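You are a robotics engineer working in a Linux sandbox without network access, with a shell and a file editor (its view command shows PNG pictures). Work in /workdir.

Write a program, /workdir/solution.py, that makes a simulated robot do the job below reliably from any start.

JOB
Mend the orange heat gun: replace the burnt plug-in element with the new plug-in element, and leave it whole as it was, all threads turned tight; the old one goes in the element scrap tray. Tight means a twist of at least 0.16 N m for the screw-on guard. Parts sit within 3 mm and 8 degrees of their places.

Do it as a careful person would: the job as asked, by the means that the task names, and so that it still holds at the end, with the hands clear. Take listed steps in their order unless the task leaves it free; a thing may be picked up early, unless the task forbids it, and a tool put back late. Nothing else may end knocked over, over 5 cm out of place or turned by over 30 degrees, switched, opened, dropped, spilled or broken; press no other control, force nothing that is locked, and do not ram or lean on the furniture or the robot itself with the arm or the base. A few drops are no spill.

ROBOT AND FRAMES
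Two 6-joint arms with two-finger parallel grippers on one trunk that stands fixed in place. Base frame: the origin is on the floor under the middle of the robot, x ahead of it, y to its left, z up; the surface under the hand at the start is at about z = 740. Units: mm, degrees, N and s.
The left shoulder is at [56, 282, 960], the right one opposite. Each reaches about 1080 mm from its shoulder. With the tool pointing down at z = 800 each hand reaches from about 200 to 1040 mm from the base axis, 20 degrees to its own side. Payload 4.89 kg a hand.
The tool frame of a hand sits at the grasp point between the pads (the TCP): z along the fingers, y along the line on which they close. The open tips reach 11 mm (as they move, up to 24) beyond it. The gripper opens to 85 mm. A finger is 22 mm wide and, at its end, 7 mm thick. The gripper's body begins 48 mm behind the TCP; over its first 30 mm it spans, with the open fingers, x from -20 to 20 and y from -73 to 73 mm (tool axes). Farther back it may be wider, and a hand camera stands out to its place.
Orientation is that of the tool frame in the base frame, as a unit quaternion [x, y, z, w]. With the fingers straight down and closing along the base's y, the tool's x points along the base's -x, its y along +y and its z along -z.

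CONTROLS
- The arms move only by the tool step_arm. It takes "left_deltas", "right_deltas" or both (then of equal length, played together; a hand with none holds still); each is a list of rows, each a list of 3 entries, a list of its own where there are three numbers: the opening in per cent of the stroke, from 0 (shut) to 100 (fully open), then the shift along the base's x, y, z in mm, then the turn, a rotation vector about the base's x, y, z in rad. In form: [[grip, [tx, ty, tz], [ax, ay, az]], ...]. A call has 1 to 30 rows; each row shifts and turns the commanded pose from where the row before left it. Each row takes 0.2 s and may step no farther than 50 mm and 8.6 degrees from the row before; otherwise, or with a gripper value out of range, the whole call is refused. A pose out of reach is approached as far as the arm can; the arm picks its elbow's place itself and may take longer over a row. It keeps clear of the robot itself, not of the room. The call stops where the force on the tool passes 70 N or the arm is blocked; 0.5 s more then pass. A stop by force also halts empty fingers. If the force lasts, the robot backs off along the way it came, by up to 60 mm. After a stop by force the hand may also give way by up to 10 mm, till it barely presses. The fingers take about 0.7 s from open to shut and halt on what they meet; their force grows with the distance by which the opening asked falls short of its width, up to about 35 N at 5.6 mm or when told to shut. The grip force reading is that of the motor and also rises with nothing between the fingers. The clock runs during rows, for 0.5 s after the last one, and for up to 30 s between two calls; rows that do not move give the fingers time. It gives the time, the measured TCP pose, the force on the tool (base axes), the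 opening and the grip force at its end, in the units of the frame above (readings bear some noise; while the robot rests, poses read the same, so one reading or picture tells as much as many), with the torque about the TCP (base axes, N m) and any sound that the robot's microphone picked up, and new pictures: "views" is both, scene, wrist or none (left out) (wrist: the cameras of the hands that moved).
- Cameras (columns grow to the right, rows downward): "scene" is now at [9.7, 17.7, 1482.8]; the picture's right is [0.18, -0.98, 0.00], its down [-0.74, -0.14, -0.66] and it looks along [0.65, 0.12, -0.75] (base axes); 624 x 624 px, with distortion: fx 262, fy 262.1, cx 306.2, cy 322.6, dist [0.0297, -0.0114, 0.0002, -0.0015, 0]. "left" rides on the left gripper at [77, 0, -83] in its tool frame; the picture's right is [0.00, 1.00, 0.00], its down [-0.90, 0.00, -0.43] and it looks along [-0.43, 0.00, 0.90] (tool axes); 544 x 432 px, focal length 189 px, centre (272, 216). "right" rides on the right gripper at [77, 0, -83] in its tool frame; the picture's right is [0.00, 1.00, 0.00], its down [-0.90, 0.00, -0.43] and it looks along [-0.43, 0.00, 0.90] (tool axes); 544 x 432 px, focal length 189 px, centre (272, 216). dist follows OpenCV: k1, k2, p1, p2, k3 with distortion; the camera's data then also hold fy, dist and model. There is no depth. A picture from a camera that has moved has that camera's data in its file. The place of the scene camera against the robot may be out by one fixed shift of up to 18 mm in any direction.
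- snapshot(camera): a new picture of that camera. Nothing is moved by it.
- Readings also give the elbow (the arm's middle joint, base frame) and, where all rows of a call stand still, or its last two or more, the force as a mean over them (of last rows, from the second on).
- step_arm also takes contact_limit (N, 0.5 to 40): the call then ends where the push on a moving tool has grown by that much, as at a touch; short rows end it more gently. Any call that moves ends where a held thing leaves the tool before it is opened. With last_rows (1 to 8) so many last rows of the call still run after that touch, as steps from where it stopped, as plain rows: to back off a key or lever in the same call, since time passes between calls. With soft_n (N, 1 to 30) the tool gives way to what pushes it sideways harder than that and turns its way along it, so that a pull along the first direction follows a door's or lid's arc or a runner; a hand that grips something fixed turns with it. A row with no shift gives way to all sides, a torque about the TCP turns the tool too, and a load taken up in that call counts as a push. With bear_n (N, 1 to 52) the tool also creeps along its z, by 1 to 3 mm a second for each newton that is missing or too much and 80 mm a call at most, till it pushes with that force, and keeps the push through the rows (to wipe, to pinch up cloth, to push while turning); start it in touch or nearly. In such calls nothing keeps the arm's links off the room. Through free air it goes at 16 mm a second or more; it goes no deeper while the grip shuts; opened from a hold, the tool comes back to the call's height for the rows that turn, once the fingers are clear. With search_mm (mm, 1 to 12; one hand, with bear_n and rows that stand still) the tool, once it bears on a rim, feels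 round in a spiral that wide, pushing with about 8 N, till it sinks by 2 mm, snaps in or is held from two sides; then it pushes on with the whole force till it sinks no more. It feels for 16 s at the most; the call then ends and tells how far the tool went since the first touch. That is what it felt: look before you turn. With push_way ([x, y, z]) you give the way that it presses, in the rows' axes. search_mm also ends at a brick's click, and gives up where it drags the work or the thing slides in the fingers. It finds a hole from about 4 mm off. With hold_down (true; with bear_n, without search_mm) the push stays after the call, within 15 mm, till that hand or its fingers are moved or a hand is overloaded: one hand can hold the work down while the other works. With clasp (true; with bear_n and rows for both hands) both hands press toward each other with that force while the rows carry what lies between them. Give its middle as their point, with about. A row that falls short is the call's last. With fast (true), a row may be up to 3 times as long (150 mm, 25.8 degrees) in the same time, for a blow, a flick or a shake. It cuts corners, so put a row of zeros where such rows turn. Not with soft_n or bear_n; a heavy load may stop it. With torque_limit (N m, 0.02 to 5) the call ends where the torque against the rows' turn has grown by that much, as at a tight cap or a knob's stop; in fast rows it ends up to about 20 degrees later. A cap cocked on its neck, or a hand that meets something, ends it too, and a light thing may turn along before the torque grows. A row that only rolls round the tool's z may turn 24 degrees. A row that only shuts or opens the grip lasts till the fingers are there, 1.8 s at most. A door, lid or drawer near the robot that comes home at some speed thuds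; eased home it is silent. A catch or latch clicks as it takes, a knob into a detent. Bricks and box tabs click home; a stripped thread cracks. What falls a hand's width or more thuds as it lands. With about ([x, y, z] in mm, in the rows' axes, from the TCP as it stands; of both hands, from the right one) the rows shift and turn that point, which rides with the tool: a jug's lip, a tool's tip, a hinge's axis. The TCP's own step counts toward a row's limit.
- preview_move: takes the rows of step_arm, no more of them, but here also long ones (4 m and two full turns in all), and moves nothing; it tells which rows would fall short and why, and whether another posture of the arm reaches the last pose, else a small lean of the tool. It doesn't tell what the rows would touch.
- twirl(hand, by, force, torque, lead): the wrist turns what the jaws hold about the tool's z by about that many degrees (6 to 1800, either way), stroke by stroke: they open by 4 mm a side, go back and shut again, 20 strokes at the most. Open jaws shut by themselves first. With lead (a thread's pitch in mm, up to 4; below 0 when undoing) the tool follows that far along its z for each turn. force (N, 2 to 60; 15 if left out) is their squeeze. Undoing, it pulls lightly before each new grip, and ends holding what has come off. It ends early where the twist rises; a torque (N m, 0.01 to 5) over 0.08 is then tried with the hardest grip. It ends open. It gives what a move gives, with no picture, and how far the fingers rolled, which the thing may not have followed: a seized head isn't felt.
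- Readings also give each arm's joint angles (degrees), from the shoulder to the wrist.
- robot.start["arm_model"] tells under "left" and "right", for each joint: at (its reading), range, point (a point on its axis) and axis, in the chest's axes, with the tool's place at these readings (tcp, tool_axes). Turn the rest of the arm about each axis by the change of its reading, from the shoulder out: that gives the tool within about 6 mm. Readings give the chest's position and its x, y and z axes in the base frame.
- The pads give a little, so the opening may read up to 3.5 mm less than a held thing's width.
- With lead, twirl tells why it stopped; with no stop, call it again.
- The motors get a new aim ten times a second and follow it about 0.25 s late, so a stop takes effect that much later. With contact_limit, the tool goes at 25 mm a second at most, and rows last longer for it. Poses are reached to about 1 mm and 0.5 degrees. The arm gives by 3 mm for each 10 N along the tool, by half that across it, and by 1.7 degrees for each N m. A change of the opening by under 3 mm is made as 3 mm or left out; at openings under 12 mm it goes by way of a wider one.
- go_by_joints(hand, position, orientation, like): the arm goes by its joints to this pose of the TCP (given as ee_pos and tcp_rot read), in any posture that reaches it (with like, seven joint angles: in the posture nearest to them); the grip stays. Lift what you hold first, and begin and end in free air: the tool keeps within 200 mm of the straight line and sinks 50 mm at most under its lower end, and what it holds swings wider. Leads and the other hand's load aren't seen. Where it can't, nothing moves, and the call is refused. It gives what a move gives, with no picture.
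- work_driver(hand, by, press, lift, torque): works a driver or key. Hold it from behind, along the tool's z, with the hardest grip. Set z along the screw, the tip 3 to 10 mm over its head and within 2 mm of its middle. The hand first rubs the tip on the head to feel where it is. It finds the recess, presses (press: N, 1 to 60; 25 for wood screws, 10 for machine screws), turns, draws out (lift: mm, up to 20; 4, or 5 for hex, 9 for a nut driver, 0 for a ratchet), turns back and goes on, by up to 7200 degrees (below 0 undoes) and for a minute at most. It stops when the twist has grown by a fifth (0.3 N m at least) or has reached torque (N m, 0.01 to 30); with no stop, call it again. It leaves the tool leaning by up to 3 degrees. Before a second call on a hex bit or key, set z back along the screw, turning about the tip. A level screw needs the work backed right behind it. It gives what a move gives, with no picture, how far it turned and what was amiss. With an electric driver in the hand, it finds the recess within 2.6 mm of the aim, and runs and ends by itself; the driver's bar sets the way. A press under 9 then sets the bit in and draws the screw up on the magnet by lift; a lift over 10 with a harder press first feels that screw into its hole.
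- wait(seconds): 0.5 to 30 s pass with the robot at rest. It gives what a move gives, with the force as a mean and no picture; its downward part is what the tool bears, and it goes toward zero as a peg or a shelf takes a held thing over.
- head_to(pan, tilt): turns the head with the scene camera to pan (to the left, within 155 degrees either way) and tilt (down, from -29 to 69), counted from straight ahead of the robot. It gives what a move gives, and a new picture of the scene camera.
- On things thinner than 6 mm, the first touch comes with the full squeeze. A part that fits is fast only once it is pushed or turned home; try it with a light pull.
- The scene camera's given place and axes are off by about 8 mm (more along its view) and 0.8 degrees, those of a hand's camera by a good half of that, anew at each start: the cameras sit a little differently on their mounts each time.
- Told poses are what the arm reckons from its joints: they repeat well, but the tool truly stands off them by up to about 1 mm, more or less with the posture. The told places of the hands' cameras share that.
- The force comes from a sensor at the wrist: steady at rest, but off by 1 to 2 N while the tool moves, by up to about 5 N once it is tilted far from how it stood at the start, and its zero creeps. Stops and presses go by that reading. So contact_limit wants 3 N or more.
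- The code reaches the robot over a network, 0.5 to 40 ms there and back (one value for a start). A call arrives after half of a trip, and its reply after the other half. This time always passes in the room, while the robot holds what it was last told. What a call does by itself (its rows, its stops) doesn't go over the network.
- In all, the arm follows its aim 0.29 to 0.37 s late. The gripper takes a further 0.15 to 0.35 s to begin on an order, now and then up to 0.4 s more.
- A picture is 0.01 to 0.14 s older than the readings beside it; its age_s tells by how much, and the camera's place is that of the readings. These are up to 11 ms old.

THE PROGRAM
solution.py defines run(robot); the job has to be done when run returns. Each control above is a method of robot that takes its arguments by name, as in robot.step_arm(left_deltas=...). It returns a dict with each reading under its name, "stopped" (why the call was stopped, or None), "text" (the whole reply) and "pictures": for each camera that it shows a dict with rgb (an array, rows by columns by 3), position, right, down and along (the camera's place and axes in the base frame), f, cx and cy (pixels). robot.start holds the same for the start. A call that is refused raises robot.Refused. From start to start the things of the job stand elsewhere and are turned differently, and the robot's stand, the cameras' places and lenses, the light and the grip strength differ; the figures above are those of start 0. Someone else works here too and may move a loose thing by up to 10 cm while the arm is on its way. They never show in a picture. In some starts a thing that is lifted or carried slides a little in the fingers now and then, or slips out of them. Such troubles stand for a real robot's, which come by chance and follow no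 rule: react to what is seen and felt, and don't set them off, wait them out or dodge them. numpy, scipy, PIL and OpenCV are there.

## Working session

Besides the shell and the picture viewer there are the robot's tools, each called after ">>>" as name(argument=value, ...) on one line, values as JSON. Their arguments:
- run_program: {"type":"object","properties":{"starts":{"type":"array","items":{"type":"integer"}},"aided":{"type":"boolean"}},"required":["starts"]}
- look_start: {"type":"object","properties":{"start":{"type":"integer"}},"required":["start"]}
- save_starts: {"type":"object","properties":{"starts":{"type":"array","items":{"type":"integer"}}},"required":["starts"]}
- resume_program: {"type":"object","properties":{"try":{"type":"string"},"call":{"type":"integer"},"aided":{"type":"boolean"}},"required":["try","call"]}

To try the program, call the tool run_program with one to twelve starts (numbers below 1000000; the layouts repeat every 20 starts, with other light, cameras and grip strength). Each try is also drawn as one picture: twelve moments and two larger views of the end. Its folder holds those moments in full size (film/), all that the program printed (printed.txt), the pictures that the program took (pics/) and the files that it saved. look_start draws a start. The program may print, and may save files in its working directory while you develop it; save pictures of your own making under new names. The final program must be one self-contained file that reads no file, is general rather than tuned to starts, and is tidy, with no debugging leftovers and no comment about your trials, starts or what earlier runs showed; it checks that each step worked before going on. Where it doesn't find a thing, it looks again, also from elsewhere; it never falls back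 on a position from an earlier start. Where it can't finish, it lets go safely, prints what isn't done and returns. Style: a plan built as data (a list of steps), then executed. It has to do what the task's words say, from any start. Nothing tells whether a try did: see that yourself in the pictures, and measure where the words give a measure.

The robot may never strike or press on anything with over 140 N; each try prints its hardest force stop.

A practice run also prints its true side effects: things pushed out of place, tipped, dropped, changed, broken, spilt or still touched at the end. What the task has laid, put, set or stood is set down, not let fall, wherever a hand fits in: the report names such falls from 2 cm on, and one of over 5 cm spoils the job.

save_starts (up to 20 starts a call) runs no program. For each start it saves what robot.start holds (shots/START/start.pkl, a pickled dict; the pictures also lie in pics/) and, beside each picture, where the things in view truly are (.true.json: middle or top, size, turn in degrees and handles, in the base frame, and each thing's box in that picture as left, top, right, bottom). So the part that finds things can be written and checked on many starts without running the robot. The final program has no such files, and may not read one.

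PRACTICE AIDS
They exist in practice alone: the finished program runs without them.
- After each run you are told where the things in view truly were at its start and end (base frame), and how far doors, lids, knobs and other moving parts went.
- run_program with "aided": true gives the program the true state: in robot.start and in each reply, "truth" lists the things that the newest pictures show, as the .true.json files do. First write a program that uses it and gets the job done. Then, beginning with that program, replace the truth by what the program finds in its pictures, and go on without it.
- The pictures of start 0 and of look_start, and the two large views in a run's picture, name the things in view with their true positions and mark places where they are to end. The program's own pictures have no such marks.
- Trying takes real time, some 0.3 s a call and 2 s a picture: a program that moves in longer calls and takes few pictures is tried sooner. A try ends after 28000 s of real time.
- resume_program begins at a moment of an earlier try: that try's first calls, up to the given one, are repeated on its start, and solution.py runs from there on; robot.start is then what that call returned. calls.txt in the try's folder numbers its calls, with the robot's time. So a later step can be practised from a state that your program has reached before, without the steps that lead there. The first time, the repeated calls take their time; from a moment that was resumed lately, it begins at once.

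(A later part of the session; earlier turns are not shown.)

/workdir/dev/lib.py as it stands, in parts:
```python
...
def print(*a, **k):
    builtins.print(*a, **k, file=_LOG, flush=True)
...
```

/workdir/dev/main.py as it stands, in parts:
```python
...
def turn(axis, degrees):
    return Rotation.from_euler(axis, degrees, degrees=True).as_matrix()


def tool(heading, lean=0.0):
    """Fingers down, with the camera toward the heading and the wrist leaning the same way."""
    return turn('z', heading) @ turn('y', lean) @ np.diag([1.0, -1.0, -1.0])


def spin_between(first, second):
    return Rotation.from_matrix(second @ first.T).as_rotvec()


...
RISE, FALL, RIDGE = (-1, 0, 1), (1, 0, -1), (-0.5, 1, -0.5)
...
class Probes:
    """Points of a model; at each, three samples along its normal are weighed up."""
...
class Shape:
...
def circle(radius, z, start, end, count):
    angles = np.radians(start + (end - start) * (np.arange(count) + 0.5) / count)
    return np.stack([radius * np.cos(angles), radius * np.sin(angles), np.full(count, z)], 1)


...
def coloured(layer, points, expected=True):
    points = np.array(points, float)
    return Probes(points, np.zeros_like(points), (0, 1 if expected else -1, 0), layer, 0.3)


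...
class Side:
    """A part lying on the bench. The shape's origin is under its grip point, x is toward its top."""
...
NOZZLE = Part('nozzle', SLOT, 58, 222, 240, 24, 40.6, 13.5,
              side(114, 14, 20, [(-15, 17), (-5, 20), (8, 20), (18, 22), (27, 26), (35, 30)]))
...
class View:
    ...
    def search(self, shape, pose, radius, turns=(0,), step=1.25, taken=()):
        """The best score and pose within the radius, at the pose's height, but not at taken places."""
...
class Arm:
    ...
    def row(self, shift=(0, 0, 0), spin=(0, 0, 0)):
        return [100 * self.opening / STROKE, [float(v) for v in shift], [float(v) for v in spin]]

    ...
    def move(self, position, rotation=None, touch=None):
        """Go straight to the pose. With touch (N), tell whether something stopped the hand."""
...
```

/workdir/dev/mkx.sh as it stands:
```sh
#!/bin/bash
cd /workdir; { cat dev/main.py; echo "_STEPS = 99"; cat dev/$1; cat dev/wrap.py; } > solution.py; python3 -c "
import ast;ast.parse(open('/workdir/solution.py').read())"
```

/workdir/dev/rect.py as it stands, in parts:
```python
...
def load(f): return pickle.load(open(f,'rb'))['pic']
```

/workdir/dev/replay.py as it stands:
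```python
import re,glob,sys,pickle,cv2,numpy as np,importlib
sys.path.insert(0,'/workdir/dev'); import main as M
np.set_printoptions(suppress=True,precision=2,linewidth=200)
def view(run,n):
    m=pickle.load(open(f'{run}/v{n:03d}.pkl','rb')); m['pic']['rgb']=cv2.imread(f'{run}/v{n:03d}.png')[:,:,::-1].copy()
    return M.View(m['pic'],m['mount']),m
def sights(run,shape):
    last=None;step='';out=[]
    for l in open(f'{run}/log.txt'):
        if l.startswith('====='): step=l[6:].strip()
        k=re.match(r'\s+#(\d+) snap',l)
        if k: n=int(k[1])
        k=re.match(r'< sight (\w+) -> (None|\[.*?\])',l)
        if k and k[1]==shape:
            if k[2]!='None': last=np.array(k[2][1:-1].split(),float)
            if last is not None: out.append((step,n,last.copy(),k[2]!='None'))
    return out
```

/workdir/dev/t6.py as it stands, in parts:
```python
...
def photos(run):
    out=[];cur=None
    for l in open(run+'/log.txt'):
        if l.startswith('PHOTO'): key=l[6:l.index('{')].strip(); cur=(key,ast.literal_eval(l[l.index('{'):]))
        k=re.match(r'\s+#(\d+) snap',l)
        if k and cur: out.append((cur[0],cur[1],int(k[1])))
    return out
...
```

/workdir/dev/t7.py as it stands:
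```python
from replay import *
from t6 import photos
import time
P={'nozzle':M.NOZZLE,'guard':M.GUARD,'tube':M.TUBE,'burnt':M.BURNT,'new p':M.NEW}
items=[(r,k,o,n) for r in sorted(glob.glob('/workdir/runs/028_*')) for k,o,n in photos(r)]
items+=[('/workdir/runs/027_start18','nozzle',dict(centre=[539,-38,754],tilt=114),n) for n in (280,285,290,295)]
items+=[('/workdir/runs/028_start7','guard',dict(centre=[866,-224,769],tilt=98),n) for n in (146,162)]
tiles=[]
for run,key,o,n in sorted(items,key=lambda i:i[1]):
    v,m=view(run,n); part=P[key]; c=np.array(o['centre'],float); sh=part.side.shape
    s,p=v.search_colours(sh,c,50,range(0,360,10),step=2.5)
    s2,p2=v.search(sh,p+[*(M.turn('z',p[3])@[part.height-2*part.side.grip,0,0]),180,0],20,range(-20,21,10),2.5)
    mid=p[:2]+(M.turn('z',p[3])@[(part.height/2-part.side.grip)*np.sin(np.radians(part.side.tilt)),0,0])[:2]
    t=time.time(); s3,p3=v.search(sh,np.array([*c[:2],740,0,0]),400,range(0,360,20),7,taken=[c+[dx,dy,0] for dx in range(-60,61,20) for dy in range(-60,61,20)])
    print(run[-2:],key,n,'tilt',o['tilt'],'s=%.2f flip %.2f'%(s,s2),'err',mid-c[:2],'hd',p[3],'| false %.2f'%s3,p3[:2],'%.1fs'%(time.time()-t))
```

View /workdir/pics/m.png

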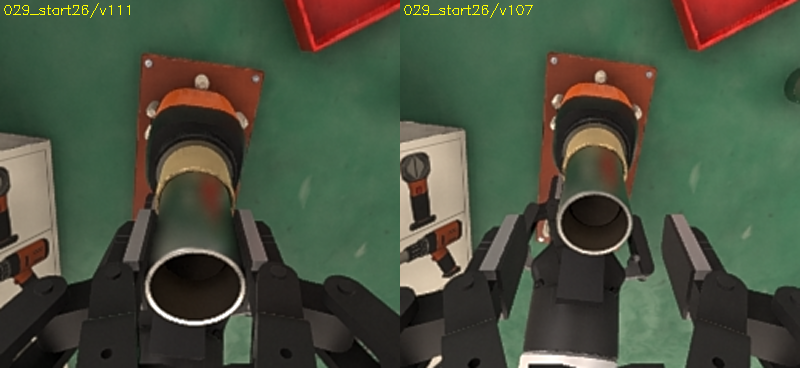

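```bash
cd /workdir && awk '/===== lift the tube/,/===== plug/' runs/026_start13/log.txt | cut -c1-230 | sed -n 14,40p; grep -h FINAL runs/026_start13/log.txt | cut -c1-500; python3 - <<'E'
import pickle,glob
for r in ('027_start2','026_start13'):
  last=None
  for f in sorted(glob.glob(f'/workdir/runs/{r}/v*.pkl')):
    m=pickle.load(open(f,'rb')); t={o['name']:o for o in m['truth'] or [] if 'centre' in o}
    if 'mica sleeve' in t:
        s=t['mica sleeve']; u=t.get('flanged outlet tube',{})
        k=(s['centre'],s['size'],s['foot_top_z'],u.get('foot_top_z'))
        if k!=last: print(r,f[-8:],k)
        last=k
E
```

```text
  #113 snapshot
< fit_in_hand view -> [594.98 219.5 980.17 -82.46 0.4 ] T[tube [598, 219, 931] top 980 yaw -90 tilt 0] expected [596.79 219.78 980.34 -82.46 -0. ] bias [0. 0. 0. 0. 0.] support 1.00
< grasp outlet tube -> True T[tube [598, 219, 931] top 980 yaw -90 tilt 0]
  #114 [265] r step_* p=[596.6 219.8 1050.3] h=-82.5 z=[-0.2 -0.0] j7=-56.8 f=[-1.5 0.2 0.2] w=35.5 e=[0.5 0.1 -0.0][0.1 0.1 -0.0] 
===== put the tube down
< free_spot outlet tube -> [ 352.99 -220.51 838.34 -82.45 0. ] T[tube [597, 219, 1015] top 1064 yaw -90 tilt 0]
> set_down [ 352.99 -220.51 838.34 -82.45 0. ]
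  #115 [266] r step_ p=[596.5 219.7 1063.3] h=-82.5 z=[-0.1 -0.1] j7=-56.8 f=[-0.4 0.4 -0.4] w=35.5 e=[0.4 -0.0 -0.0][-0.0 0.1 -0.0] 
  #116 [270] r step_ p=[352.8 -221.4 1063.6] h=-82.5 z=[-0.1 -0.1] j7=-85.6 f=[-1.4 -0.2 0.0] w=35.5 e=[-0.2 -0.8 0.3][-0.1 0.1 -0.0] 
  #117 [272] r step_ p=[353.3 -221.2 869.1] h=-82.5 z=[-0.2 -0.0] j7=-85.6 f=[-1.9 -1.0 0.4] w=35.5 e=[0.3 -0.6 0.2][-0.0 0.2 -0.0] 
  #118 snapshot
< fit_in_hand view -> [ 351.82 -221.54 883.24 -82.46 0.62] T[tube [354, -222, 834] top 883 yaw -90 tilt 0] expected [ 353.33 -221.12 883.54 -82.46 0.01] bias [-1.81 -0.28 -0.17 0. 0.4 ] support 0.98
< check_hold -> True T[tube [354, -222, 834] top 883 yaw -90 tilt 0] expected [ 353.33 -221.12 883.54 -82.46 0.01] bias [-1.81 -0.28 -0.17 0. 0.4 ]
  #119 [275] r step_* p=[353.5 -221.2 824.1] h=-82.5 z=[0.2 -0.1] j7=-85.6 f=[-1.0 0.1 3.2] w=35.5 ## stopped in row 2 (right hand): TOUCH
  #120 [277] r step_ p=[353.5 -221.2 824.2] h=-82.5 z=[0.2 -0.1] j7=-85.6 f=[-1.1 -0.3 1.5] w=58.5 e=[0.0 0.0 0.1][0.0 0.0 0.0] 
  #121 [278] r step_ p=[353.2 -221.4 877.1] h=-82.5 z=[0.2 0.0] j7=-85.7 f=[-1.3 1.2 0.5] w=58.5 e=[-0.3 -0.2 -0.1][0.1 0.1 0.0] 
  #122 snapshot
< sight rim -> [ 352.57 -221.54 838.34 -82.45 0. ] support 1.00
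< set_down [ 352.99 -220.51 838.34 -82.45 0. ] -> None
===== pull the burnt element out
  #123 [280] r step_ p=[353.2 -221.4 1063.4] h=-82.5 z=[0.2 0.0] j7=-85.7 f=[-1.8 0.6 1.2] w=85.1 e=[-0.2 -0.2 0.1][0.1 0.1 0.0] 
  #124 [284] r step_ p=[596.5 219.9 1063.0] h=-82.5 z=[0.2 0.0] j7=-56.8 f=[-0.8 -0.5 1.1] w=85.1 e=[0.5 0.2 -0.3][0.0 -0.2 -0.0] 
  #125 [285] r step_ p=[596.3 219.7 1000.2] h=-82.5 z=[0.2 0.0] j7=-56.7 f=[-1.6 -0.1 1.4] w=85.1 e=[0.3 0.0 -0.1][0.0 -0.2 -0.0] 
  #126 snapshot
< sight cap -> [596.62 219.93 962.34 -82.45 0. ] support 0.95
> grasp burnt element [596.62 219.93 962.34 -82.45 0. ] -82.45
  #127 [286] r step_ p=[596.4 219.7 988.4] h=-82.5 z=[0.2 0.0] j7=-56.7 f=[-0.5 0.0 1.4] w=53.3 e=[-0.2 -0.2 0.1][0.0 -0.2 -0.0] 
FINAL T[nozzle [598, 220, 991] top 1020 yaw -90 tilt 0] T[guard [599, 220, 900] top 927 yaw -17 tilt 0] T[tube [598, 220, 931] top 980 yaw -90 tilt 0] T[sleeve [599, 220, 903] top 920 yaw -91 tilt 0] T[new p [599, 220, 917] top 962 yaw -91 tilt 0] T[burnt [469, -88, 789] top 834 yaw -91 tilt 0] T[body [599, 285, 815] top 882 yaw -90 tilt 0] lean 0
027_start2 v100.pkl ([602.0, 120.0, 903.0], [42.0, 42.0, 35.0], [885.0, 920.0], [882.0, 980.0])
027_start2 v102.pkl ([602.0, 120.0, 902.0], [42.0, 42.0, 35.0], [885.0, 920.0], [882.0, 980.0])
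027_start2 v105.pkl ([602.0, 120.0, 903.0], [42.0, 42.0, 35.0], [885.0, 920.0], [882.0, 980.0])
027_start2 v117.pkl ([358.0, -141.0, 760.0], [42.0, 42.0, 35.0], [743.0, 778.0], [740.0, 838.0])
027_start2 v202.pkl ([358.0, -141.0, 761.0], [42.0, 42.0, 35.0], [743.0, 778.0], [740.0, 838.0])
027_start2 v206.pkl ([601.0, 121.0, 991.0], [42.0, 42.0, 35.0], [973.0, 1008.0], [970.0, 1068.0])
027_start2 v212.pkl ([359.0, -141.0, 760.0], [42.0, 42.0, 35.0], [743.0, 778.0], [740.0, 838.0])
027_start2 v230.pkl ([359.0, -141.0, 761.0], [42.0, 42.0, 35.0], [743.0, 778.0], [740.0, 838.0])
027_start2 v234.pkl ([601.0, 120.0, 1000.0], [42.0, 42.0, 35.0], [982.0, 1017.0], [979.0, 1077.0])
027_start2 v241.pkl ([601.0, 121.0, 903.0], [42.0, 42.0, 35.0], [885.0, 920.0], [882.0, 980.0])
026_start13 v107.pkl ([599.0, 219.0, 903.0], [42.0, 42.0, 35.0], [885.0, 920.0], [882.0, 980.0])
026_start13 v109.pkl ([598.0, 219.0, 903.0], [42.0, 42.0, 35.0], [885.0, 920.0], [882.0, 980.0])
026_start13 v118.pkl ([353.0, -222.0, 805.0], [42.0, 42.0, 35.0], [788.0, 823.0], [785.0, 883.0])
026_start13 v122.pkl ([353.0, -222.0, 760.0], [42.0, 42.0, 35.0], [743.0, 778.0], [740.0, 838.0])
026_start13 v205.pkl ([352.0, -222.0, 761.0], [42.0, 42.0, 35.0], [743.0, 778.0], [740.0, 838.0])
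026_start13 v209.pkl ([598.0, 220.0, 998.0], [42.0, 42.0, 35.0], [980.0, 1016.0], [977.0, 1076.0])
026_start13 v215.pkl ([598.0, 220.0, 903.0], [42.0, 42.0, 35.0], [885.0, 920.0], [882.0, 980.0])
026_start13 v222.pkl ([599.0, 220.0, 903.0], [42.0, 42.0, 35.0], [885.0, 920.0], [882.0, 980.0])
```

```bash
cd /workdir && for r in runs/029_start20 runs/026_start13 runs/029_start26 runs/029_start21 runs/027_start2 runs/028_start0; do echo $r; awk -v r=$r '/=====/{s=$2" "$3" "$4} /heard/{h=$0; sub(/.*heard: /,"",h); p=$0; sub(/.*p=\[/,"",p); sub(/\].*/,"",p); printf "   %s | %s %s| %s\n", s,$1,p,substr(h,1,50)}' $r/log.txt; done; awk '/===== lift the tube/,/===== plug/' runs/026_start13/log.txt | cut -c1-230 | sed -n 8,14p; grep -c . runs/026_start13/printed.txt; ls pics | tr '\n' ' '
```

```text
runs/029_start20
   pull the nozzle | #56 598.3 119.8 1000.5| pop
   pull the burnt | #133 598.7 120.9 958.1| pop
   plug the new | #181 598.6 121.2 956.4| snap
   push the nozzle | #292 598.7 120.9 985.8| snap
runs/026_start13
   pull the nozzle | #61 597.5 219.6 999.6| pop
   lift the tube | #112 596.8 219.7 965.9| pop
   plug the new | #181 598.1 219.9 955.5| snap
   push the nozzle | #361 597.5 220.3 985.3| snap
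runs/029_start26
   pull the nozzle | #57 651.9 169.0 999.3| pop
   lift the tube | #114 489.7 -176.8 1063.0| pop
runs/029_start21
   pull the nozzle | #59 597.8 118.4 1003.5| pop
   pull the burnt | #140 598.6 118.6 957.7| pop
   plug the new | #218 599.1 118.5 955.8| snap
   push the nozzle | #335 599.0 120.0 986.4| snap
runs/027_start2
   pull the nozzle | #59 602.9 120.4 1004.3| pop
   pull the burnt | #133 601.0 119.9 959.2| pop
   plug the new | #178 601.3 121.0 957.1| snap
   push the nozzle | #335 601.4 121.5 988.5| snap
runs/028_start0
   pull the nozzle | #57 602.7 118.9 1003.9| pop
   pull the nozzle | #64 431.2 -10.8 955.3| thud, thud
   unscrew the guard | #93 476.6 103.5 994.7| thud
   lift the tube | #114 381.2 -126.0 1014.7| thud
   pull the burnt | #133 601.1 118.9 959.1| pop
   pull the burnt | #146 391.3 -251.1 1014.5| thud
   drop new  | #166 366.6 74.1 1014.8| thud
  #108 [256] r step_ p=[596.0 219.9 1006.8] h=-82.5 z=[-0.1 -0.2] j7=-56.7 f=[-0.4 -0.4 1.3] w=60.3 e=[-0.0 0.2 0.5][-0.2 0.1 -0.0] 
  #109 snapshot
< sight rim -> [596.44 219.55 980.34 -82.45 0. ] support 1.00
  #110 [258] r step_* p=[596.1 219.8 965.1] h=-82.5 z=[-0.1 -0.2] j7=-56.7 f=[-1.4 -0.6 2.1] w=60.3 e=[0.1 0.1 -0.2][-0.2 0.1 -0.0] 
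  #111 [259] r step_ p=[596.1 219.9 965.3] h=-82.5 z=[-0.1 -0.2] j7=-56.7 f=[-1.1 -0.4 2.2] w=60.3 e=[0.1 0.2 -0.0][-0.2 0.1 -0.0] 
  #112 [261] r step_ p=[596.8 219.7 965.9] h=-82.5 z=[0.0 -0.0] j7=-56.8 f=[0.4 1.3 4.0] w=35.5 e=[0.7 -0.0 0.6][0.1 -0.0 -0.0] ## heard: pop
  #113 snapshot
1
a.png b.png f13.png f17.png f18.png f2.png f7.png lying.png m.png m022a.png m024a.png m024b.png m1.png m2.png m3.png m4.png m5.png m_scene.png slotends.png z0.png 
```

```bash
cd /workdir && awk '/===== measure the gun/,/===== find the tray/' runs/029_start35/log.txt | cut -c1-150 | grep -v "step_\|preview"; head -4 runs/029_start35/log.txt | cut -c1-200; awk '/===== pull the burnt/,/===== put the tube/' runs/029_start21/log.txt | grep -v "^  #.*step_ " | cut -c1-190; for r in runs/0[12]*; do [ -f $r/log.txt ] && awk -v r=$r '/===== put the tube and|===== put the tube b/{on=1} /=====/{s=$0} on&&/heard:.*pop/{print r,s,$1}' $r/log.txt; done
```

```text
===== measure the gun
  #29 snapshot
< sight slot -> None
> seek slot [ 668.07 96.13 1021.65 -78.5 0. ] 120
  #33 snapshot
< sight slot -> None
  #36 snapshot
< sight slot -> [ 649.5 72.69 1021.65 -82.28 0. ] support 0.97
< seek slot -> [ 649.5 72.69 1021.65 -82.28 0. ]
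  #39 snapshot
< sight slot -> [ 649.46 72.14 1021.65 -82.41 0. ] support 0.85
  #41 snapshot
< sight slot -> [ 650.04 70.95 1021.65 -82.33 0. ] support 1.00
< measure_on_gun slot -> [ 649.74 71.67 1023.12 -82.4 0. ] 
===== find the tray and room for the parts
===== find the gun
< search_colours gun -> (0.77 [640.57 72.38 740. 0. 0. ])
< search_colours gun -> (0.74 [644.29 46.29 740. 0. 0. ])
< search_colours gun -> (0.67 [640.57 92. 740. 0. 0. ])
===== pull the burnt element out and scrap it
  #123 snapshot
< sight cap -> [597.86 118.06 962.94 -82.52 0. ] support 1.00
  #125 snapshot
< sight cap -> None
  #128 snapshot
< sight cap -> [598. 118.33 962.94 -82.52 0. ] support 0.93
  #130 snapshot
< sight cap -> [597.24 118.42 962.94 -82.52 0. ] support 0.75
< measure_on_gun cap -> [597.68 118.51 962.42 -82.52 0. ] 
> grasp burnt element [597.68 118.51 962.42 -82.52 0. ] -82.52
  #133 snapshot
< sight cap -> [597.61 118.35 962.42 -82.52 0. ] support 0.89
  #134 [312] r step_* p=[598.3 118.6 955.8] h=-82.3 z=[-0.2 0.1] j7=-62.9 f=[-0.2 -0.1 0.1] w=53.0 e=[-0.5 -0.1 0.4][0.1 0.2 0.2] 
  #137 snapshot
< fit_in_hand view -> [597.68 118.78 962.42 -82.3 0.09]  expected [597.59 118.49 962.42 -82.3 0.09] bias None support 0.55
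< grasp burnt element -> True 
  #138 [316] r wait p=[598.6 118.6 956.0] h=-82.3 z=[-0.2 -0.0] j7=-62.9 f=[1.0 0.3 0.6] w=28.9 
  #149 snapshot
< search_colours tray -> (1.00 [459.54 46.91 740. 108. 0. ])
> set_down [459.54 46.91 834.94 -82.52 0. ]
  #152 [334] r step_* p=[461.1 47.3 827.7] h=-82.3 z=[-0.1 0.1] j7=-60.9 f=[-0.3 -0.4 0.7] w=28.9 ## stopped in row 2 (right hand): TOUCH
  #155 snapshot
< sight cap -> [459.76 46.94 834.94 -82.52 0. ] support 0.98
< set_down [459.54 46.91 834.94 -82.52 0. ] -> True
  #158 snapshot
< search_colours tray -> (1.00 [458.38 46.58 740. 108. 0. ])
===== plug the new element in
  #161 snapshot
< sight socket -> [597.95 118.2 882.94 -82.52 0. ] support 1.00
  #163 snapshot
< sight socket -> [597.22 119.41 882.94 -82.52 0. ] support 0.95
< measure_on_gun socket -> [597.58 118.83 881.88 -82.52 0. ] 
> pick_up new element
< grip_heading new element -> -82.52 
  #168 snapshot
< sight cap -> [678.71 -51.57 833.94 0. 0. ] support 1.00
< locate new element -> [678.71 -51.57 833.94 -82.52 0. ] 
< grip_heading new element -> -82.52 
> grasp new element [678.71 -51.57 833.94 -82.52 0. ] -82.52
  #170 snapshot
< sight cap -> [678.72 -51.35 833.94 -82.52 0. ] support 0.95
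  #171 [359] r step_* p=[679.8 -51.8 826.9] h=-82.6 z=[0.1 -0.1] j7=-77.4 f=[-0.2 -0.3 -0.1] w=53.0 e=[0.0 -0.4 -0.0][-0.1 -0.1 -0.1] 
  #174 snapshot
< fit_in_hand view -> [678.46 -51.5 833.94 -82.62 -0.09]  expected [678.71 -51.57 833.94 -82.62 -0.09] bias None support 0.66
< grasp new element -> True 
< pick_up new element -> None 
> lower_onto new element [597.58 118.83 962.94 -82.52 0. ]
  #179 snapshot
< check_hold -> False  expected [597.94 119.12 991.34 -82.62 -0.09] bias [-0.18 0.09 0. 0. 0. ]
< lower_onto new element -> False 
< free_spot new element -> [313.66 73.96 830.94 -82.52 0. ] 
> set_down [313.66 73.96 830.94 -82.52 0. ]
  #183 [378] r step_* p=[314.3 73.7 830.4] h=-82.6 z=[0.1 -0.1] j7=-48.6 f=[-0.4 -0.3 1.5] w=28.9 ## stopped in row 2 (right hand): TOUCH
  #186 snapshot
< sight cap -> [312.81 73.42 830.94 -82.52 0. ] support 1.00
< set_down [313.66 73.96 830.94 -82.52 0. ] -> True
  #190 snapshot
< sight socket -> [597.56 118.27 882.94 -82.52 0. ] support 0.93
  #192 snapshot
< sight socket -> [597.11 119.79 882.94 -82.52 0. ] support 0.93
< measure_on_gun socket -> [597.28 119.05 881.67 -82.52 0. ] 
> pick_up new element
< grip_heading new element -> -82.52 
  #197 snapshot
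< sight cap -> [313. 73.45 830.94 -82.52 0. ] support 1.00
< locate new element -> [313. 73.45 830.94 -82.52 0. ] 
< grip_heading new element -> -82.52 
> grasp new element [313. 73.45 830.94 -82.52 0. ] -82.52
  #199 snapshot
< sight cap -> [312.9 73.45 830.94 -82.52 0. ] support 0.95
  #200 [402] r step_* p=[314.1 73.1 824.2] h=-82.8 z=[-0.1 -0.3] j7=-48.4 f=[-0.2 -0.1 -0.2] w=53.0 e=[-0.0 -0.5 0.3][-0.3 0.1 -0.3] 
  #203 snapshot
< fit_in_hand view -> [312.35 74.04 830.94 -82.78 -0.31]  expected [312.85 73.43 830.94 -82.78 -0.31] bias None support 0.68
< grasp new element -> True 
< pick_up new element -> None 
> lower_onto new element [597.28 119.05 962.94 -82.52 0. ]
  #208 snapshot
< check_hold -> True  expected [597.33 119.47 991.24 -82.13 -0.01] bias [-0.42 0.62 -0. 0. 0. ]
  #211 [416] r step_* p=[598.3 118.7 962.9] h=-82.7 z=[0.2 0.0] j7=-62.4 f=[-0.1 -0.5 -1.5] w=28.9 ## stopped in row 1 (right hand): TOUCH
  #212 [418] r step_* p=[598.6 118.8 957.0] h=-82.6 z=[0.0 -0.0] j7=-62.5 f=[-0.3 0.0 0.5] w=28.9 ## stopped in row 1 (right hand): TOUCH
< lower_onto new element -> True 
  #224 snapshot
< sight cap -> [597.93 119.07 962.94 -82.52 0. ] support 1.00
  #226 snapshot
< sight cap -> [597.86 119.18 962.94 -82.52 0. ] support 0.98
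< measure_on_gun cap -> [597.89 119.12 962.83 -82.52 0. ] 
< leave_seated new element -> True 
===== put the tube and its sleeve back
```

```bash
cd /workdir/dev && cat t6.py; python3 t7.py
```

```text
from replay import *
import ast
def photos(run):
    out=[];cur=None
    for l in open(run+'/log.txt'):
        if l.startswith('PHOTO'): key=l[6:l.index('{')].strip(); cur=(key,ast.literal_eval(l[l.index('{'):]))
        k=re.match(r'\s+#(\d+) snap',l)
        if k and cur: out.append((cur[0],cur[1],int(k[1])))
    return out
if __name__=='__main__':
  rows=[]
  for run in sorted(glob.glob('/workdir/runs/028_*')):
    t=[]
    for key,o,n in photos(run):
        v,m=view(run,n); c=np.array(o['centre'],float)
        g=np.arange(-70,70,0.7); P=np.stack(np.meshgrid(g,g[::-1]),-1); P=np.dstack([P+c[:2],np.full(P.shape[:2],c[2])])
        px=v.pixels(P).astype(np.float32)
        im=cv2.remap(v.picture['rgb'][:,:,::-1].copy(),px,None,cv2.INTER_CUBIC); cv2.putText(im,f'{run[-2:]} {n} {o["yaw"]:.0f}',(2,12),0,0.45,(0,255,255)); t.append((key,im))
    for key in ('nozzle','guard','tube','burnt','new p'):
        x=[im for k,im in t if k==key]
        if len(x)==3: rows.append((key,np.hstack([x[0],x[2]])))
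  rows=[r for _,r in sorted(rows,key=lambda r:r[0])]
  while len(rows)%3: rows.append(rows[0]*0)
  cv2.imwrite('/workdir/pics/lying.png',np.vstack([np.hstack(rows[i:i+3]) for i in range(0,len(rows),3)]))
t0 burnt 205 tilt 91 s=1.00 flip 0.79 err [-0.02  0.6 ] hd 340.0 | false 0.71 [ 591. -172.] 0.4s
t0 burnt 209 tilt 91 s=1.00 flip 0.83 err [-0.45 -0.21] hd 350.0 | false 0.71 [ 451. -165.] 0.4s
t0 burnt 213 tilt 91 s=1.00 flip 0.83 err [-0.76 -0.78] hd 350.0 | false 0.71 [ 451. -172.] 0.4s
10 burnt 213 tilt 91 s=1.00 flip 0.83 err [1.62 0.95] hd 190.0 | false 0.70 [ 582. -190.] 0.4s
10 burnt 217 tilt 91 s=1.00 flip 0.83 err [1.54 1.08] hd 190.0 | false 0.71 [ 568. -225.] 0.4s
10 burnt 221 tilt 91 s=1.00 flip 0.83 err [ 2.15 -0.27] hd 190.0 | false 0.83 [ 631. -197.] 0.4s
t4 burnt 201 tilt 91 s=0.96 flip 0.78 err [ 0.11 -1.23] hd 290.0 | false 0.70 [ 514. -235.] 0.4s
t4 burnt 205 tilt 91 s=1.00 flip 0.79 err [ 0.02 -0.26] hd 290.0 | false 0.71 [ 514. -235.] 0.4s
t4 burnt 209 tilt 91 s=1.00 flip 0.79 err [-0.32  0.69] hd 290.0 | false 0.83 [ 661. -221.] 0.4s
10 guard 189 tilt 0 s=0.84 flip 0.82 err [5.87 2.58] hd 300.0 | false 0.75 [210. -26.] 0.4s
10 guard 193 tilt 0 s=0.84 flip 0.84 err [7.83 2.95] hd 20.0 | false 0.69 [252.  93.] 0.4s
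10 guard 197 tilt 0 s=0.90 flip 0.84 err [0.89 0.4 ] hd 270.0 | false 0.81 [ 665. -236.] 0.3s
t4 guard 181 tilt 0 s=0.84 flip 0.79 err [1.46 0.69] hd 230.0 | false 0.69 [423. 183.] 0.3s
t4 guard 185 tilt 0 s=0.89 flip 0.84 err [-0.25 -2.74] hd 100.0 | false 0.74 [262. 183.] 0.3s
t4 guard 189 tilt 0 s=0.90 flip 0.85 err [-1.68  0.47] hd 310.0 | false 0.70 [ 563. -132.] 0.3s
t7 guard 146 tilt 98 s=0.84 flip 0.84 err [39.3  11.78] hd 20.0 | false 0.84 [ 586. -203.] 0.3s
t7 guard 162 tilt 98 s=0.84 flip 0.79 err [-13.28  -4.41] hd 190.0 | false 0.61 [ 607. -189.] 0.3s
t0 new p 217 tilt 91 s=0.99 flip 0.83 err [ 3.29 -0.29] hd 190.0 | false 0.66 [469. -94.] 0.4s
t0 new p 221 tilt 91 s=0.99 flip 0.86 err [ 2.3  -0.15] hd 180.0 | false 0.51 [448. 256.] 0.4s
t0 new p 225 tilt 91 s=1.00 flip 0.90 err [ 2.35 -0.29] hd 190.0 | false 0.73 [ 525. -192.] 0.4s
10 new p 225 tilt 0 s=0.50 flip 0.29 err [-7.01 -7.16] hd 220.0 | false 0.50 [691.  25.] 0.4s
10 new p 228 tilt 0 s=0.42 flip 0.17 err [11.76 19.26] hd 60.0 | false 0.48 [775. 263.] 0.3s
10 new p 230 tilt 0 s=0.46 flip 0.19 err [10.65 21.14] hd 60.0 | false 0.71 [ 712. -220.] 0.4s
t4 new p 213 tilt 91 s=0.46 flip 0.42 err [-15.55  -0.89] hd 0.0 | false 0.71 [ 531. -274.] 0.3s
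t4 new p 217 tilt 91 s=0.62 flip 0.48 err [-0.82 -0.72] hd 180.0 | false 0.60 [ 517. -288.] 0.4s
t4 new p 221 tilt 91 s=0.58 flip 0.58 err [ 0.08 -2.12] hd 190.0 | false 0.69 [ 531. -232.] 0.4s
t0 nozzle 175 tilt 114 s=0.89 flip 0.87 err [1.   1.21] hd 340.0 | false 0.66 [528. 378.] 0.3s
t0 nozzle 179 tilt 114 s=0.94 flip 0.89 err [-0.69 -1.61] hd 320.0 | false 0.64 [304.  42.] 0.3s
t0 nozzle 183 tilt 114 s=0.94 flip 0.94 err [ 0.05 -0.86] hd 320.0 | false 1.00 [ 493. -112.] 0.3s
10 nozzle 177 tilt 114 s=0.94 flip 0.88 err [-0.57 -2.6 ] hd 280.0 | false 1.00 [ 586. -274.] 0.3s
10 nozzle 181 tilt 114 s=0.89 flip 0.89 err [-0.96 -0.89] hd 280.0 | false 1.00 [ 586. -274.] 0.3s
10 nozzle 185 tilt 114 s=0.89 flip 0.89 err [-3.09  5.28] hd 100.0 | false 1.00 [ 572. -274.] 0.3s
t4 nozzle 173 tilt 114 s=0.89 flip 0.88 err [-2.08 -2.54] hd 50.0 | false 0.61 [550. 489.] 0.3s
18 nozzle 280 tilt 114 s=0.90 flip 0.89 err [-0.21  5.94] hd 90.0 | false 0.75 [329. 137.] 0.3s
18 nozzle 285 tilt 114 s=0.94 flip 0.89 err [-0.18  4.95] hd 90.0 | false 1.00 [ 518. -122.] 0.3s
18 nozzle 290 tilt 114 s=0.94 flip 0.89 err [-2.97  9.36] hd 100.0 | false 0.69 [266. 186.] 0.3s
18 nozzle 295 tilt 114 s=0.94 flip 0.91 err [-0.12 -7.6 ] hd 280.0 | false 1.00 [ 581. -129.] 0.3s
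t0 tube 193 tilt 94 s=1.00 flip 0.39 err [1.76 0.3 ] hd 140.0 | false 0.66 [ 519. -158.] 0.4s
t0 tube 197 tilt 94 s=1.00 flip 0.37 err [2.44 0.79] hd 150.0 | false 0.66 [ 526. -102.] 0.4s
t0 tube 201 tilt 94 s=1.00 flip 0.37 err [ 1.43 -1.45] hd 140.0 | false 0.67 [ 547. -116.] 0.4s
10 tube 201 tilt 94 s=1.00 flip 0.49 err [0.65 0.13] hd 310.0 | false 0.66 [ 649. -264.] 0.4s
10 tube 205 tilt 94 s=1.00 flip 0.50 err [-0.28  0.08] hd 310.0 | false 0.66 [ 635. -257.] 0.4s
10 tube 209 tilt 94 s=1.00 flip 0.50 err [-0.1  -0.48] hd 310.0 | false 0.66 [ 642. -271.] 0.4s
t4 tube 193 tilt 0 s=0.33 flip 0.29 err [-2.   -6.07] hd 340.0 | false 0.38 [664. 122.] 0.4s
t4 tube 196 tilt 0 s=0.37 flip 0.25 err [  2.03 -17.6 ] hd 280.0 | false 0.42 [643. 108.] 0.4s
t4 tube 198 tilt 0 s=0.39 flip 0.24 err [-16.78  -5.32] hd 190.0 | false 0.69 [ 517. -277.] 0.4s
```

View /workdir/pics/lying.png

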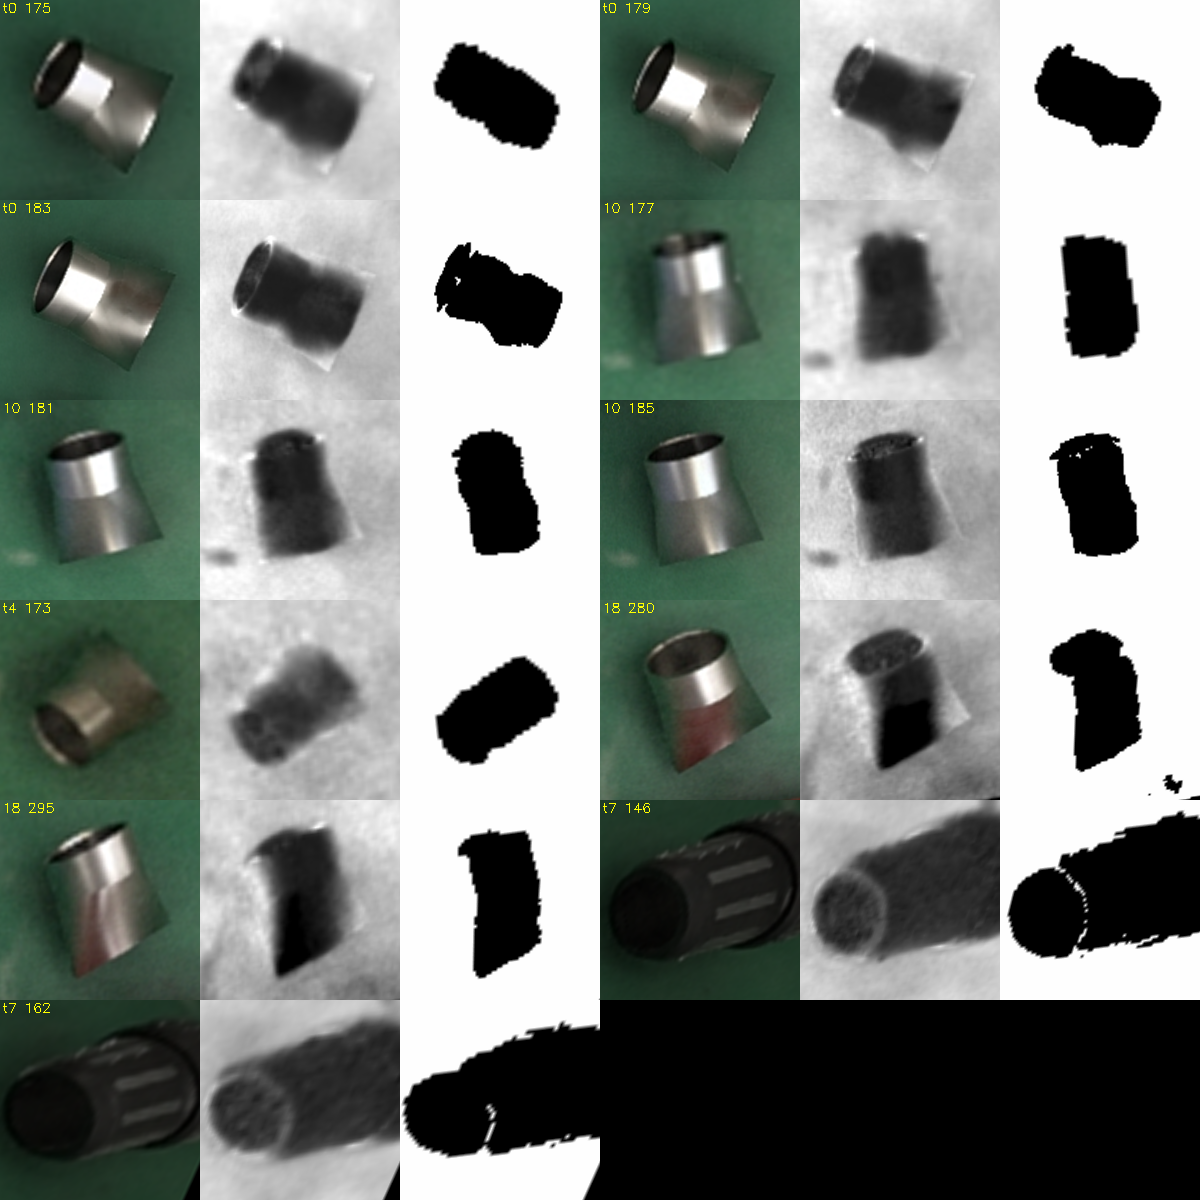

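```bash
cd /workdir/dev && cat > t11.py <<'E'
from replay import *
from t6 import photos
import time
from main import *
def side2(tilt, grip, rest, sections, *marks):
    (foot, _), (top, _) = sections[0], sections[-1]
    inside = [(x, y * min(half,20), rest) for x, half in sections for y in (-0.5, 0, 0.5)]
    around = ([(x, y * (half + 6), rest) for x, half in sections for y in (-1, 1)]
              + [(x, y, rest) for x in (foot - 13, top + 13) for y in (-8, 0, 8)])
    probes = [coloured('bench', inside, False), coloured('backdrop', around), coloured('red', [(x,0,rest) for x,_ in sections[:3]]*2, False)]
    probes += list(marks)
    return Side(Shape(probes, round=False), tilt, grip, rest)
def mark(layer,x,z,expected=True): return coloured(layer, [(x, y, z) for y in (-7, -2, 2, 7)], expected)
ring=circle(20,0,120,240,10)@turn('y',114).T+[-13.7,0,26.7]
S=side2(114,15,21,[(-16, 14), (-5, 20), (8, 20), (18, 21), (27, 23), (33, 25)],Probes(ring,np.tile([1.,0,0],(10,1)),RISE,'light',25,3.0),mark('dark',-13.7,26.7))
items=[(r,k,o,n) for r in sorted(glob.glob('/workdir/runs/028_*')) for k,o,n in photos(r) if k=='nozzle']
items+=[('/workdir/runs/027_start18','nozzle',dict(centre=[539,-38,754],tilt=114),n) for n in (280,285,290,295)]
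for run,key,o,n in items:
    v,m=view(run,n); part=NOZZLE; c=np.array(o['centre'],float); sh=S.shape
    s,p=v.search(sh,np.array([*c[:2],740,0,0]),40,range(0,360,10),step=2)
    s2,p2=v.search(sh,p+[*(M.turn('z',p[3])@[part.height-2*S.grip,0,0]),180,0],20,range(-20,21,10),2)
    mid=p[:2]+(M.turn('z',p[3])@[(part.height/2-S.grip)*np.sin(np.radians(S.tilt)),0,0])[:2]
    s4,p4=v.search(sh,np.array([*c[:2]+3.3,740,0,0]),60,range(0,360,20),7)
    t=time.time(); s3,p3=v.search(sh,np.array([*c[:2],740,0,0]),400,range(0,360,20),7,taken=[c+[dx,dy,0] for dx in range(-60,61,20) for dy in range(-60,61,20)])
    print(run[-2:],key,n,'cam',(v.origin-c).round(),'s=%.2f flip %.2f'%(s,s2),'err',mid-c[:2],'hd',p[3],'| coarse %.2f false %.2f'%(s4,s3),p3[:2],'%.1fs'%(time.time()-t))
E
python3 t11.py
```

```text
t0 nozzle 175 cam [-50. -36. 387.] s=0.99 flip 0.71 err [-0.92 -2.39] hd 330.0 | coarse 0.98 false 0.66 [269. -49.] 0.4s
t0 nozzle 179 cam [ -1.   0. 258.] s=0.99 flip 0.75 err [ 1.08 -2.39] hd 330.0 | coarse 0.98 false 0.63 [486. 329.] 0.4s
t0 nozzle 183 cam [  3.   1. 188.] s=0.99 flip 0.79 err [ 1.08 -2.39] hd 330.0 | coarse 0.97 false 0.77 [ 458. -140.] 0.5s
10 nozzle 177 cam [-50. -37. 397.] s=0.99 flip 0.68 err [-3.78 -0.6 ] hd 280.0 | coarse 0.96 false 0.78 [ 579. -225.] 0.5s
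10 nozzle 181 cam [ -0.  -0. 267.] s=0.99 flip 0.76 err [-3.78 -0.6 ] hd 280.0 | coarse 0.97 false 0.88 [ 600. -225.] 0.5s
10 nozzle 185 cam [ -2.  -3. 197.] s=0.99 flip 0.76 err [-3.78 -0.6 ] hd 280.0 | coarse 0.98 false 0.74 [ 593. -197.] 0.4s
t4 nozzle 173 cam [-54. -28. 382.] s=0.97 flip 0.78 err [-2.2  -1.78] hd 40.0 | coarse 0.97 false 0.60 [480.  90.] 0.4s
18 nozzle 280 cam [-103.    4.  263.] s=0.94 flip 0.74 err [-1.63 -2.02] hd 290.0 | coarse 0.90 false 0.65 [322. 158.] 0.5s
18 nozzle 285 cam [-161.  -45.  264.] s=0.90 flip 0.71 err [-3.63 -2.02] hd 290.0 | coarse 0.80 false 0.84 [ 567. -150.] 0.4s
18 nozzle 290 cam [-162.   54.  263.] s=0.90 flip 0.67 err [-3.63 -0.02] hd 290.0 | coarse 0.83 false 0.66 [469. 228.] 0.5s
18 nozzle 295 cam [-101.  -85.  264.] s=0.92 flip 0.72 err [-1.63 -2.02] hd 290.0 | coarse 0.82 false 0.77 [ 602. -178.] 0.5s
```

```bash
cd /workdir && cat > dev/x_prev.py <<'E'

def _prev(job):
    hand = job.right
    hand.move(np.array([420., -150, 1060]), tool(-90))
    for x in (330, 380, 450, 520):
        for y in (150, 0, -150, -300, -420):
            out = []
            for z, R in ((767, tool(-90, 38)), (1060, tool(-90, 38)), (880, tool(90, -60)), (760, tool(90, -60)), (1060, tool(90, -60))):
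                rows = [hand.row((0,0,0), np.radians([0,0,179]))] if R[1,0] > 0 else []
                A = turn('z',179) @ hand.attitude if rows else hand.attitude
                rows.append(hand.row(np.array([x, y, z]) - hand.aim, spin_between(A, R)))
                t = job.robot._r.preview_move(right_deltas=rows)['text']
                out.append('ok' if 'short by' not in t else t[t.index('short by'):][:90])
            print(x, y, out)
PLAN = [('prev', _prev)]
E
dev/mkx.sh x_prev.py
```

```text
(no output)
```

>>> run_program(starts=[0], aided=true)

```text
start 0: the program ran to its end; ended at 4 s after 101 calls; force stops 0; side effects: none; picture: runs/030_start0/film.png
truly, at the start (base frame, mm): flanged outlet tube middle [600.0, 120.0, 931.0], turned -90.0 degrees; new plug-in element middle [680.0, -50.0, 788.0], turned -90.0 degrees; screw-on guard middle [600.0, 120.0, 899.0], turned -90.0 degrees; wide nozzle middle [600.0, 120.0, 991.0], turned -90.0 degrees; element scrap tray top [518.0, -163.0, 744.0], turned -95.0 degrees; element scrap tray middle [518.0, -163.0, 757.0], turned -95.0 degrees
truly, at the end (base frame, mm): flanged outlet tube middle [600.0, 120.0, 931.0], turned -90.0 degrees; new plug-in element middle [680.0, -50.0, 788.0], turned -90.0 degrees; screw-on guard middle [600.0, 120.0, 899.0], turned -90.0 degrees; wide nozzle middle [600.0, 120.0, 991.0], turned -90.0 degrees; element scrap tray top [518.0, -163.0, 744.0], turned -95.0 degrees; element scrap tray middle [518.0, -163.0, 757.0], turned -95.0 degrees; stripped gun body middle [600.0, 185.0, 815.0], turned -90.0 degrees
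sture of the arm reaches the last pose)', 'short by 1.0 mm and 74.0 degrees; another posture of the arm reaches the last pose)', 'short by 1.0 mm and 74.0 degrees; another posture of the arm reaches the last pose)']
450 -150 ['ok', 'ok', 'short by 1.0 mm and 74.0 degrees; another posture of the arm reaches the last pose)', 'short by 1.0 mm and 74.0 degrees; another posture of the arm reaches the last pose)', 'short by 1.0 mm and 74.0 degrees; another posture of the arm reaches the last pose)']
450 -300 ['ok', 'ok', 'short by 1.0 mm and 74.0 degrees; another posture of the arm reaches the last pose)', 'short by 1.0 mm and 74.0 degrees; another posture of the arm reaches the last pose)', 'short by 1.0 mm and 74.0 degrees; another posture of the arm reaches the last pose)']
450 -420 ['ok', 'ok', 'short by 1.0 mm and 74.0 degrees; another posture of the arm reaches the last pose)', 'short by 1.0 mm and 74.0 degrees; another posture of the arm reaches the last pose)', 'short by 1.0 mm and 74.0 degrees; another posture of the arm reaches the last pose)']
520 150 ['ok', 'ok', 'short by 1.0 mm and 74.0 degrees; another posture of the arm reaches the last pose)', 'short by 1.0 mm and 74.0 degrees; another posture of the arm reaches the last pose)', 'short by 1.0 mm and 74.0 degrees; another posture of the arm reaches the last pose)']
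520 0 ['ok', 'ok', 'short by 1.0 mm and 74.0 degrees; another posture of the arm reaches the last pose)', 'short by 1.0 mm and 74.0 degrees; another posture of the arm reaches the last pose)', 'short by 1.0 mm and 74.0 degrees; another posture of the arm reaches the last pose)']
520 -150 ['ok', 'ok', 'short by 1.0 mm and 74.0 degrees; another posture of the arm reaches the last pose)', 'short by 1.0 mm and 74.0 degrees; another posture of the arm reaches the last pose)', 'short by 1.0 mm and 74.0 degrees; another posture of the arm reaches the last pose)']
520 -300 ['ok', 'ok', 'short by 1.0 mm and 74.0 degrees; another posture of the arm reaches the last pose)', 'short by 1.0 mm and 74.0 degrees; another posture of the arm reaches the last pose)', 'short by 1.0 mm and 74.0 degrees; another posture of the arm reaches the last pose)']
520 -420 ['ok', 'ok', 'short by 1.0 mm and 74.0 degrees; another posture of the arm reaches the last pose)', 'short by 1.0 mm and 74.0 degrees; another posture of the arm reaches the last pose)', 'short by 1.0 mm and 74.0 degrees; another posture of the arm reaches the last pose)']
The heat gun is mended.
```

```bash
cd /workdir && cat > dev/x_prev.py <<'E'

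def _prev(job):
    hand = job.right
    hand.move(np.array([420., -150, 1060]), tool(-90))
    for x in (330, 380, 450, 520):
        for y in (150, 0, -150, -300, -420):
            out = []
            for z, R in ((767, tool(-90, 38)), (880, tool(-90, 60)), (760, tool(-90, 60)), (1060, tool(-90, 60))):
                rows = [hand.row(np.array([x, y, z]) - hand.aim, spin_between(hand.attitude, R))]
                t = job.robot._r.preview_move(right_deltas=rows)['text']
                out.append('ok' if 'short by' not in t else t[t.index('short by')+9:][:30])
            print(x, y, *out)
    print([(j['range']) for j in job.robot.start['arm_model']['right']['joints']] if 'joints' in job.robot.start['arm_model']['right'] else str(job.robot.start['arm_model']['right'])[:900])
PLAN = [('prev', _prev)]
E
dev/mkx.sh x_prev.py
```

```text
(no output)
```

>>> run_program(starts=[0], aided=true)

```text
start 0: the program ran to its end; ended at 3 s after 81 calls; force stops 0; side effects: none; picture: runs/031_start0/film.png
truly, at the start (base frame, mm): flanged outlet tube middle [600.0, 120.0, 931.0], turned -90.0 degrees; new plug-in element middle [680.0, -50.0, 788.0], turned -90.0 degrees; screw-on guard middle [600.0, 120.0, 899.0], turned -90.0 degrees; wide nozzle middle [600.0, 120.0, 991.0], turned -90.0 degrees; element scrap tray top [518.0, -163.0, 744.0], turned -95.0 degrees; element scrap tray middle [518.0, -163.0, 757.0], turned -95.0 degrees
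truly, at the end (base frame, mm): flanged outlet tube middle [600.0, 120.0, 931.0], turned -90.0 degrees; new plug-in element middle [680.0, -50.0, 788.0], turned -90.0 degrees; screw-on guard middle [600.0, 120.0, 899.0], turned -90.0 degrees; wide nozzle middle [600.0, 120.0, 991.0], turned -90.0 degrees; element scrap tray top [518.0, -163.0, 744.0], turned -95.0 degrees; element scrap tray middle [518.0, -163.0, 757.0], turned -95.0 degrees; stripped gun body middle [600.0, 185.0, 815.0], turned -90.0 degrees
330 150 ok ok ok ok
330 0 ok ok ok ok
330 -150 ok ok ok ok
330 -300 9.0 mm and 1.0 degrees; no cle ok ok ok
330 -420 ok ok ok ok
380 150 ok ok ok ok
380 0 ok ok ok ok
380 -150 ok ok ok ok
380 -300 ok ok ok ok
380 -420 ok ok ok ok
450 150 ok ok ok ok
450 0 ok ok ok ok
450 -150 ok ok ok ok
450 -300 ok ok ok ok
450 -420 ok ok ok ok
520 150 ok ok ok ok
520 0 ok ok ok ok
520 -150 ok ok ok ok
520 -300 ok ok ok ok
520 -420 ok ok ok ok
{'at': [14.31, 4.73, 0.0, 82.68, 87.45, 89.99, 14.35], 'range': [[-170.0, 170.0], [-95.0, 112.0], [0.0, 0.0], [2.0, 164.0], [-66.0, 273.0], [-170.0, 170.0], [-175.0, 175.0]], 'point': [[60.0, -420.0, 0.0], [25.9, -286.3, 0.0], [25.9, -286.3, 0.0], [92.2, -404.6, 423.6], [471.7, -307.8, 441.2], [440.3, -184.7, 441.2], [537.2, -160.0, 341.3]], 'axis': [[0.0, 0.0, 1.0], [-0.2471, 0.969, 0.0], [0.0, 0.0, 0.0], [-0.2471, 0.969, 0.0], [0.2471, -0.969, 0.0], [-0.969, -0.2471, -0.0006], [0.0006, 0.0003, -1.0]], 'slides': [False, False, False, False, False, False, False], 'tcp': [537.3, -159.9, 199.3], 'tool_axes': [[-1.0, 0.0006, -0.0006], [0.0006, 1.0, 0.0003], [0.0006, 0.0003, -1.0]]}
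The heat gun is mended.
```

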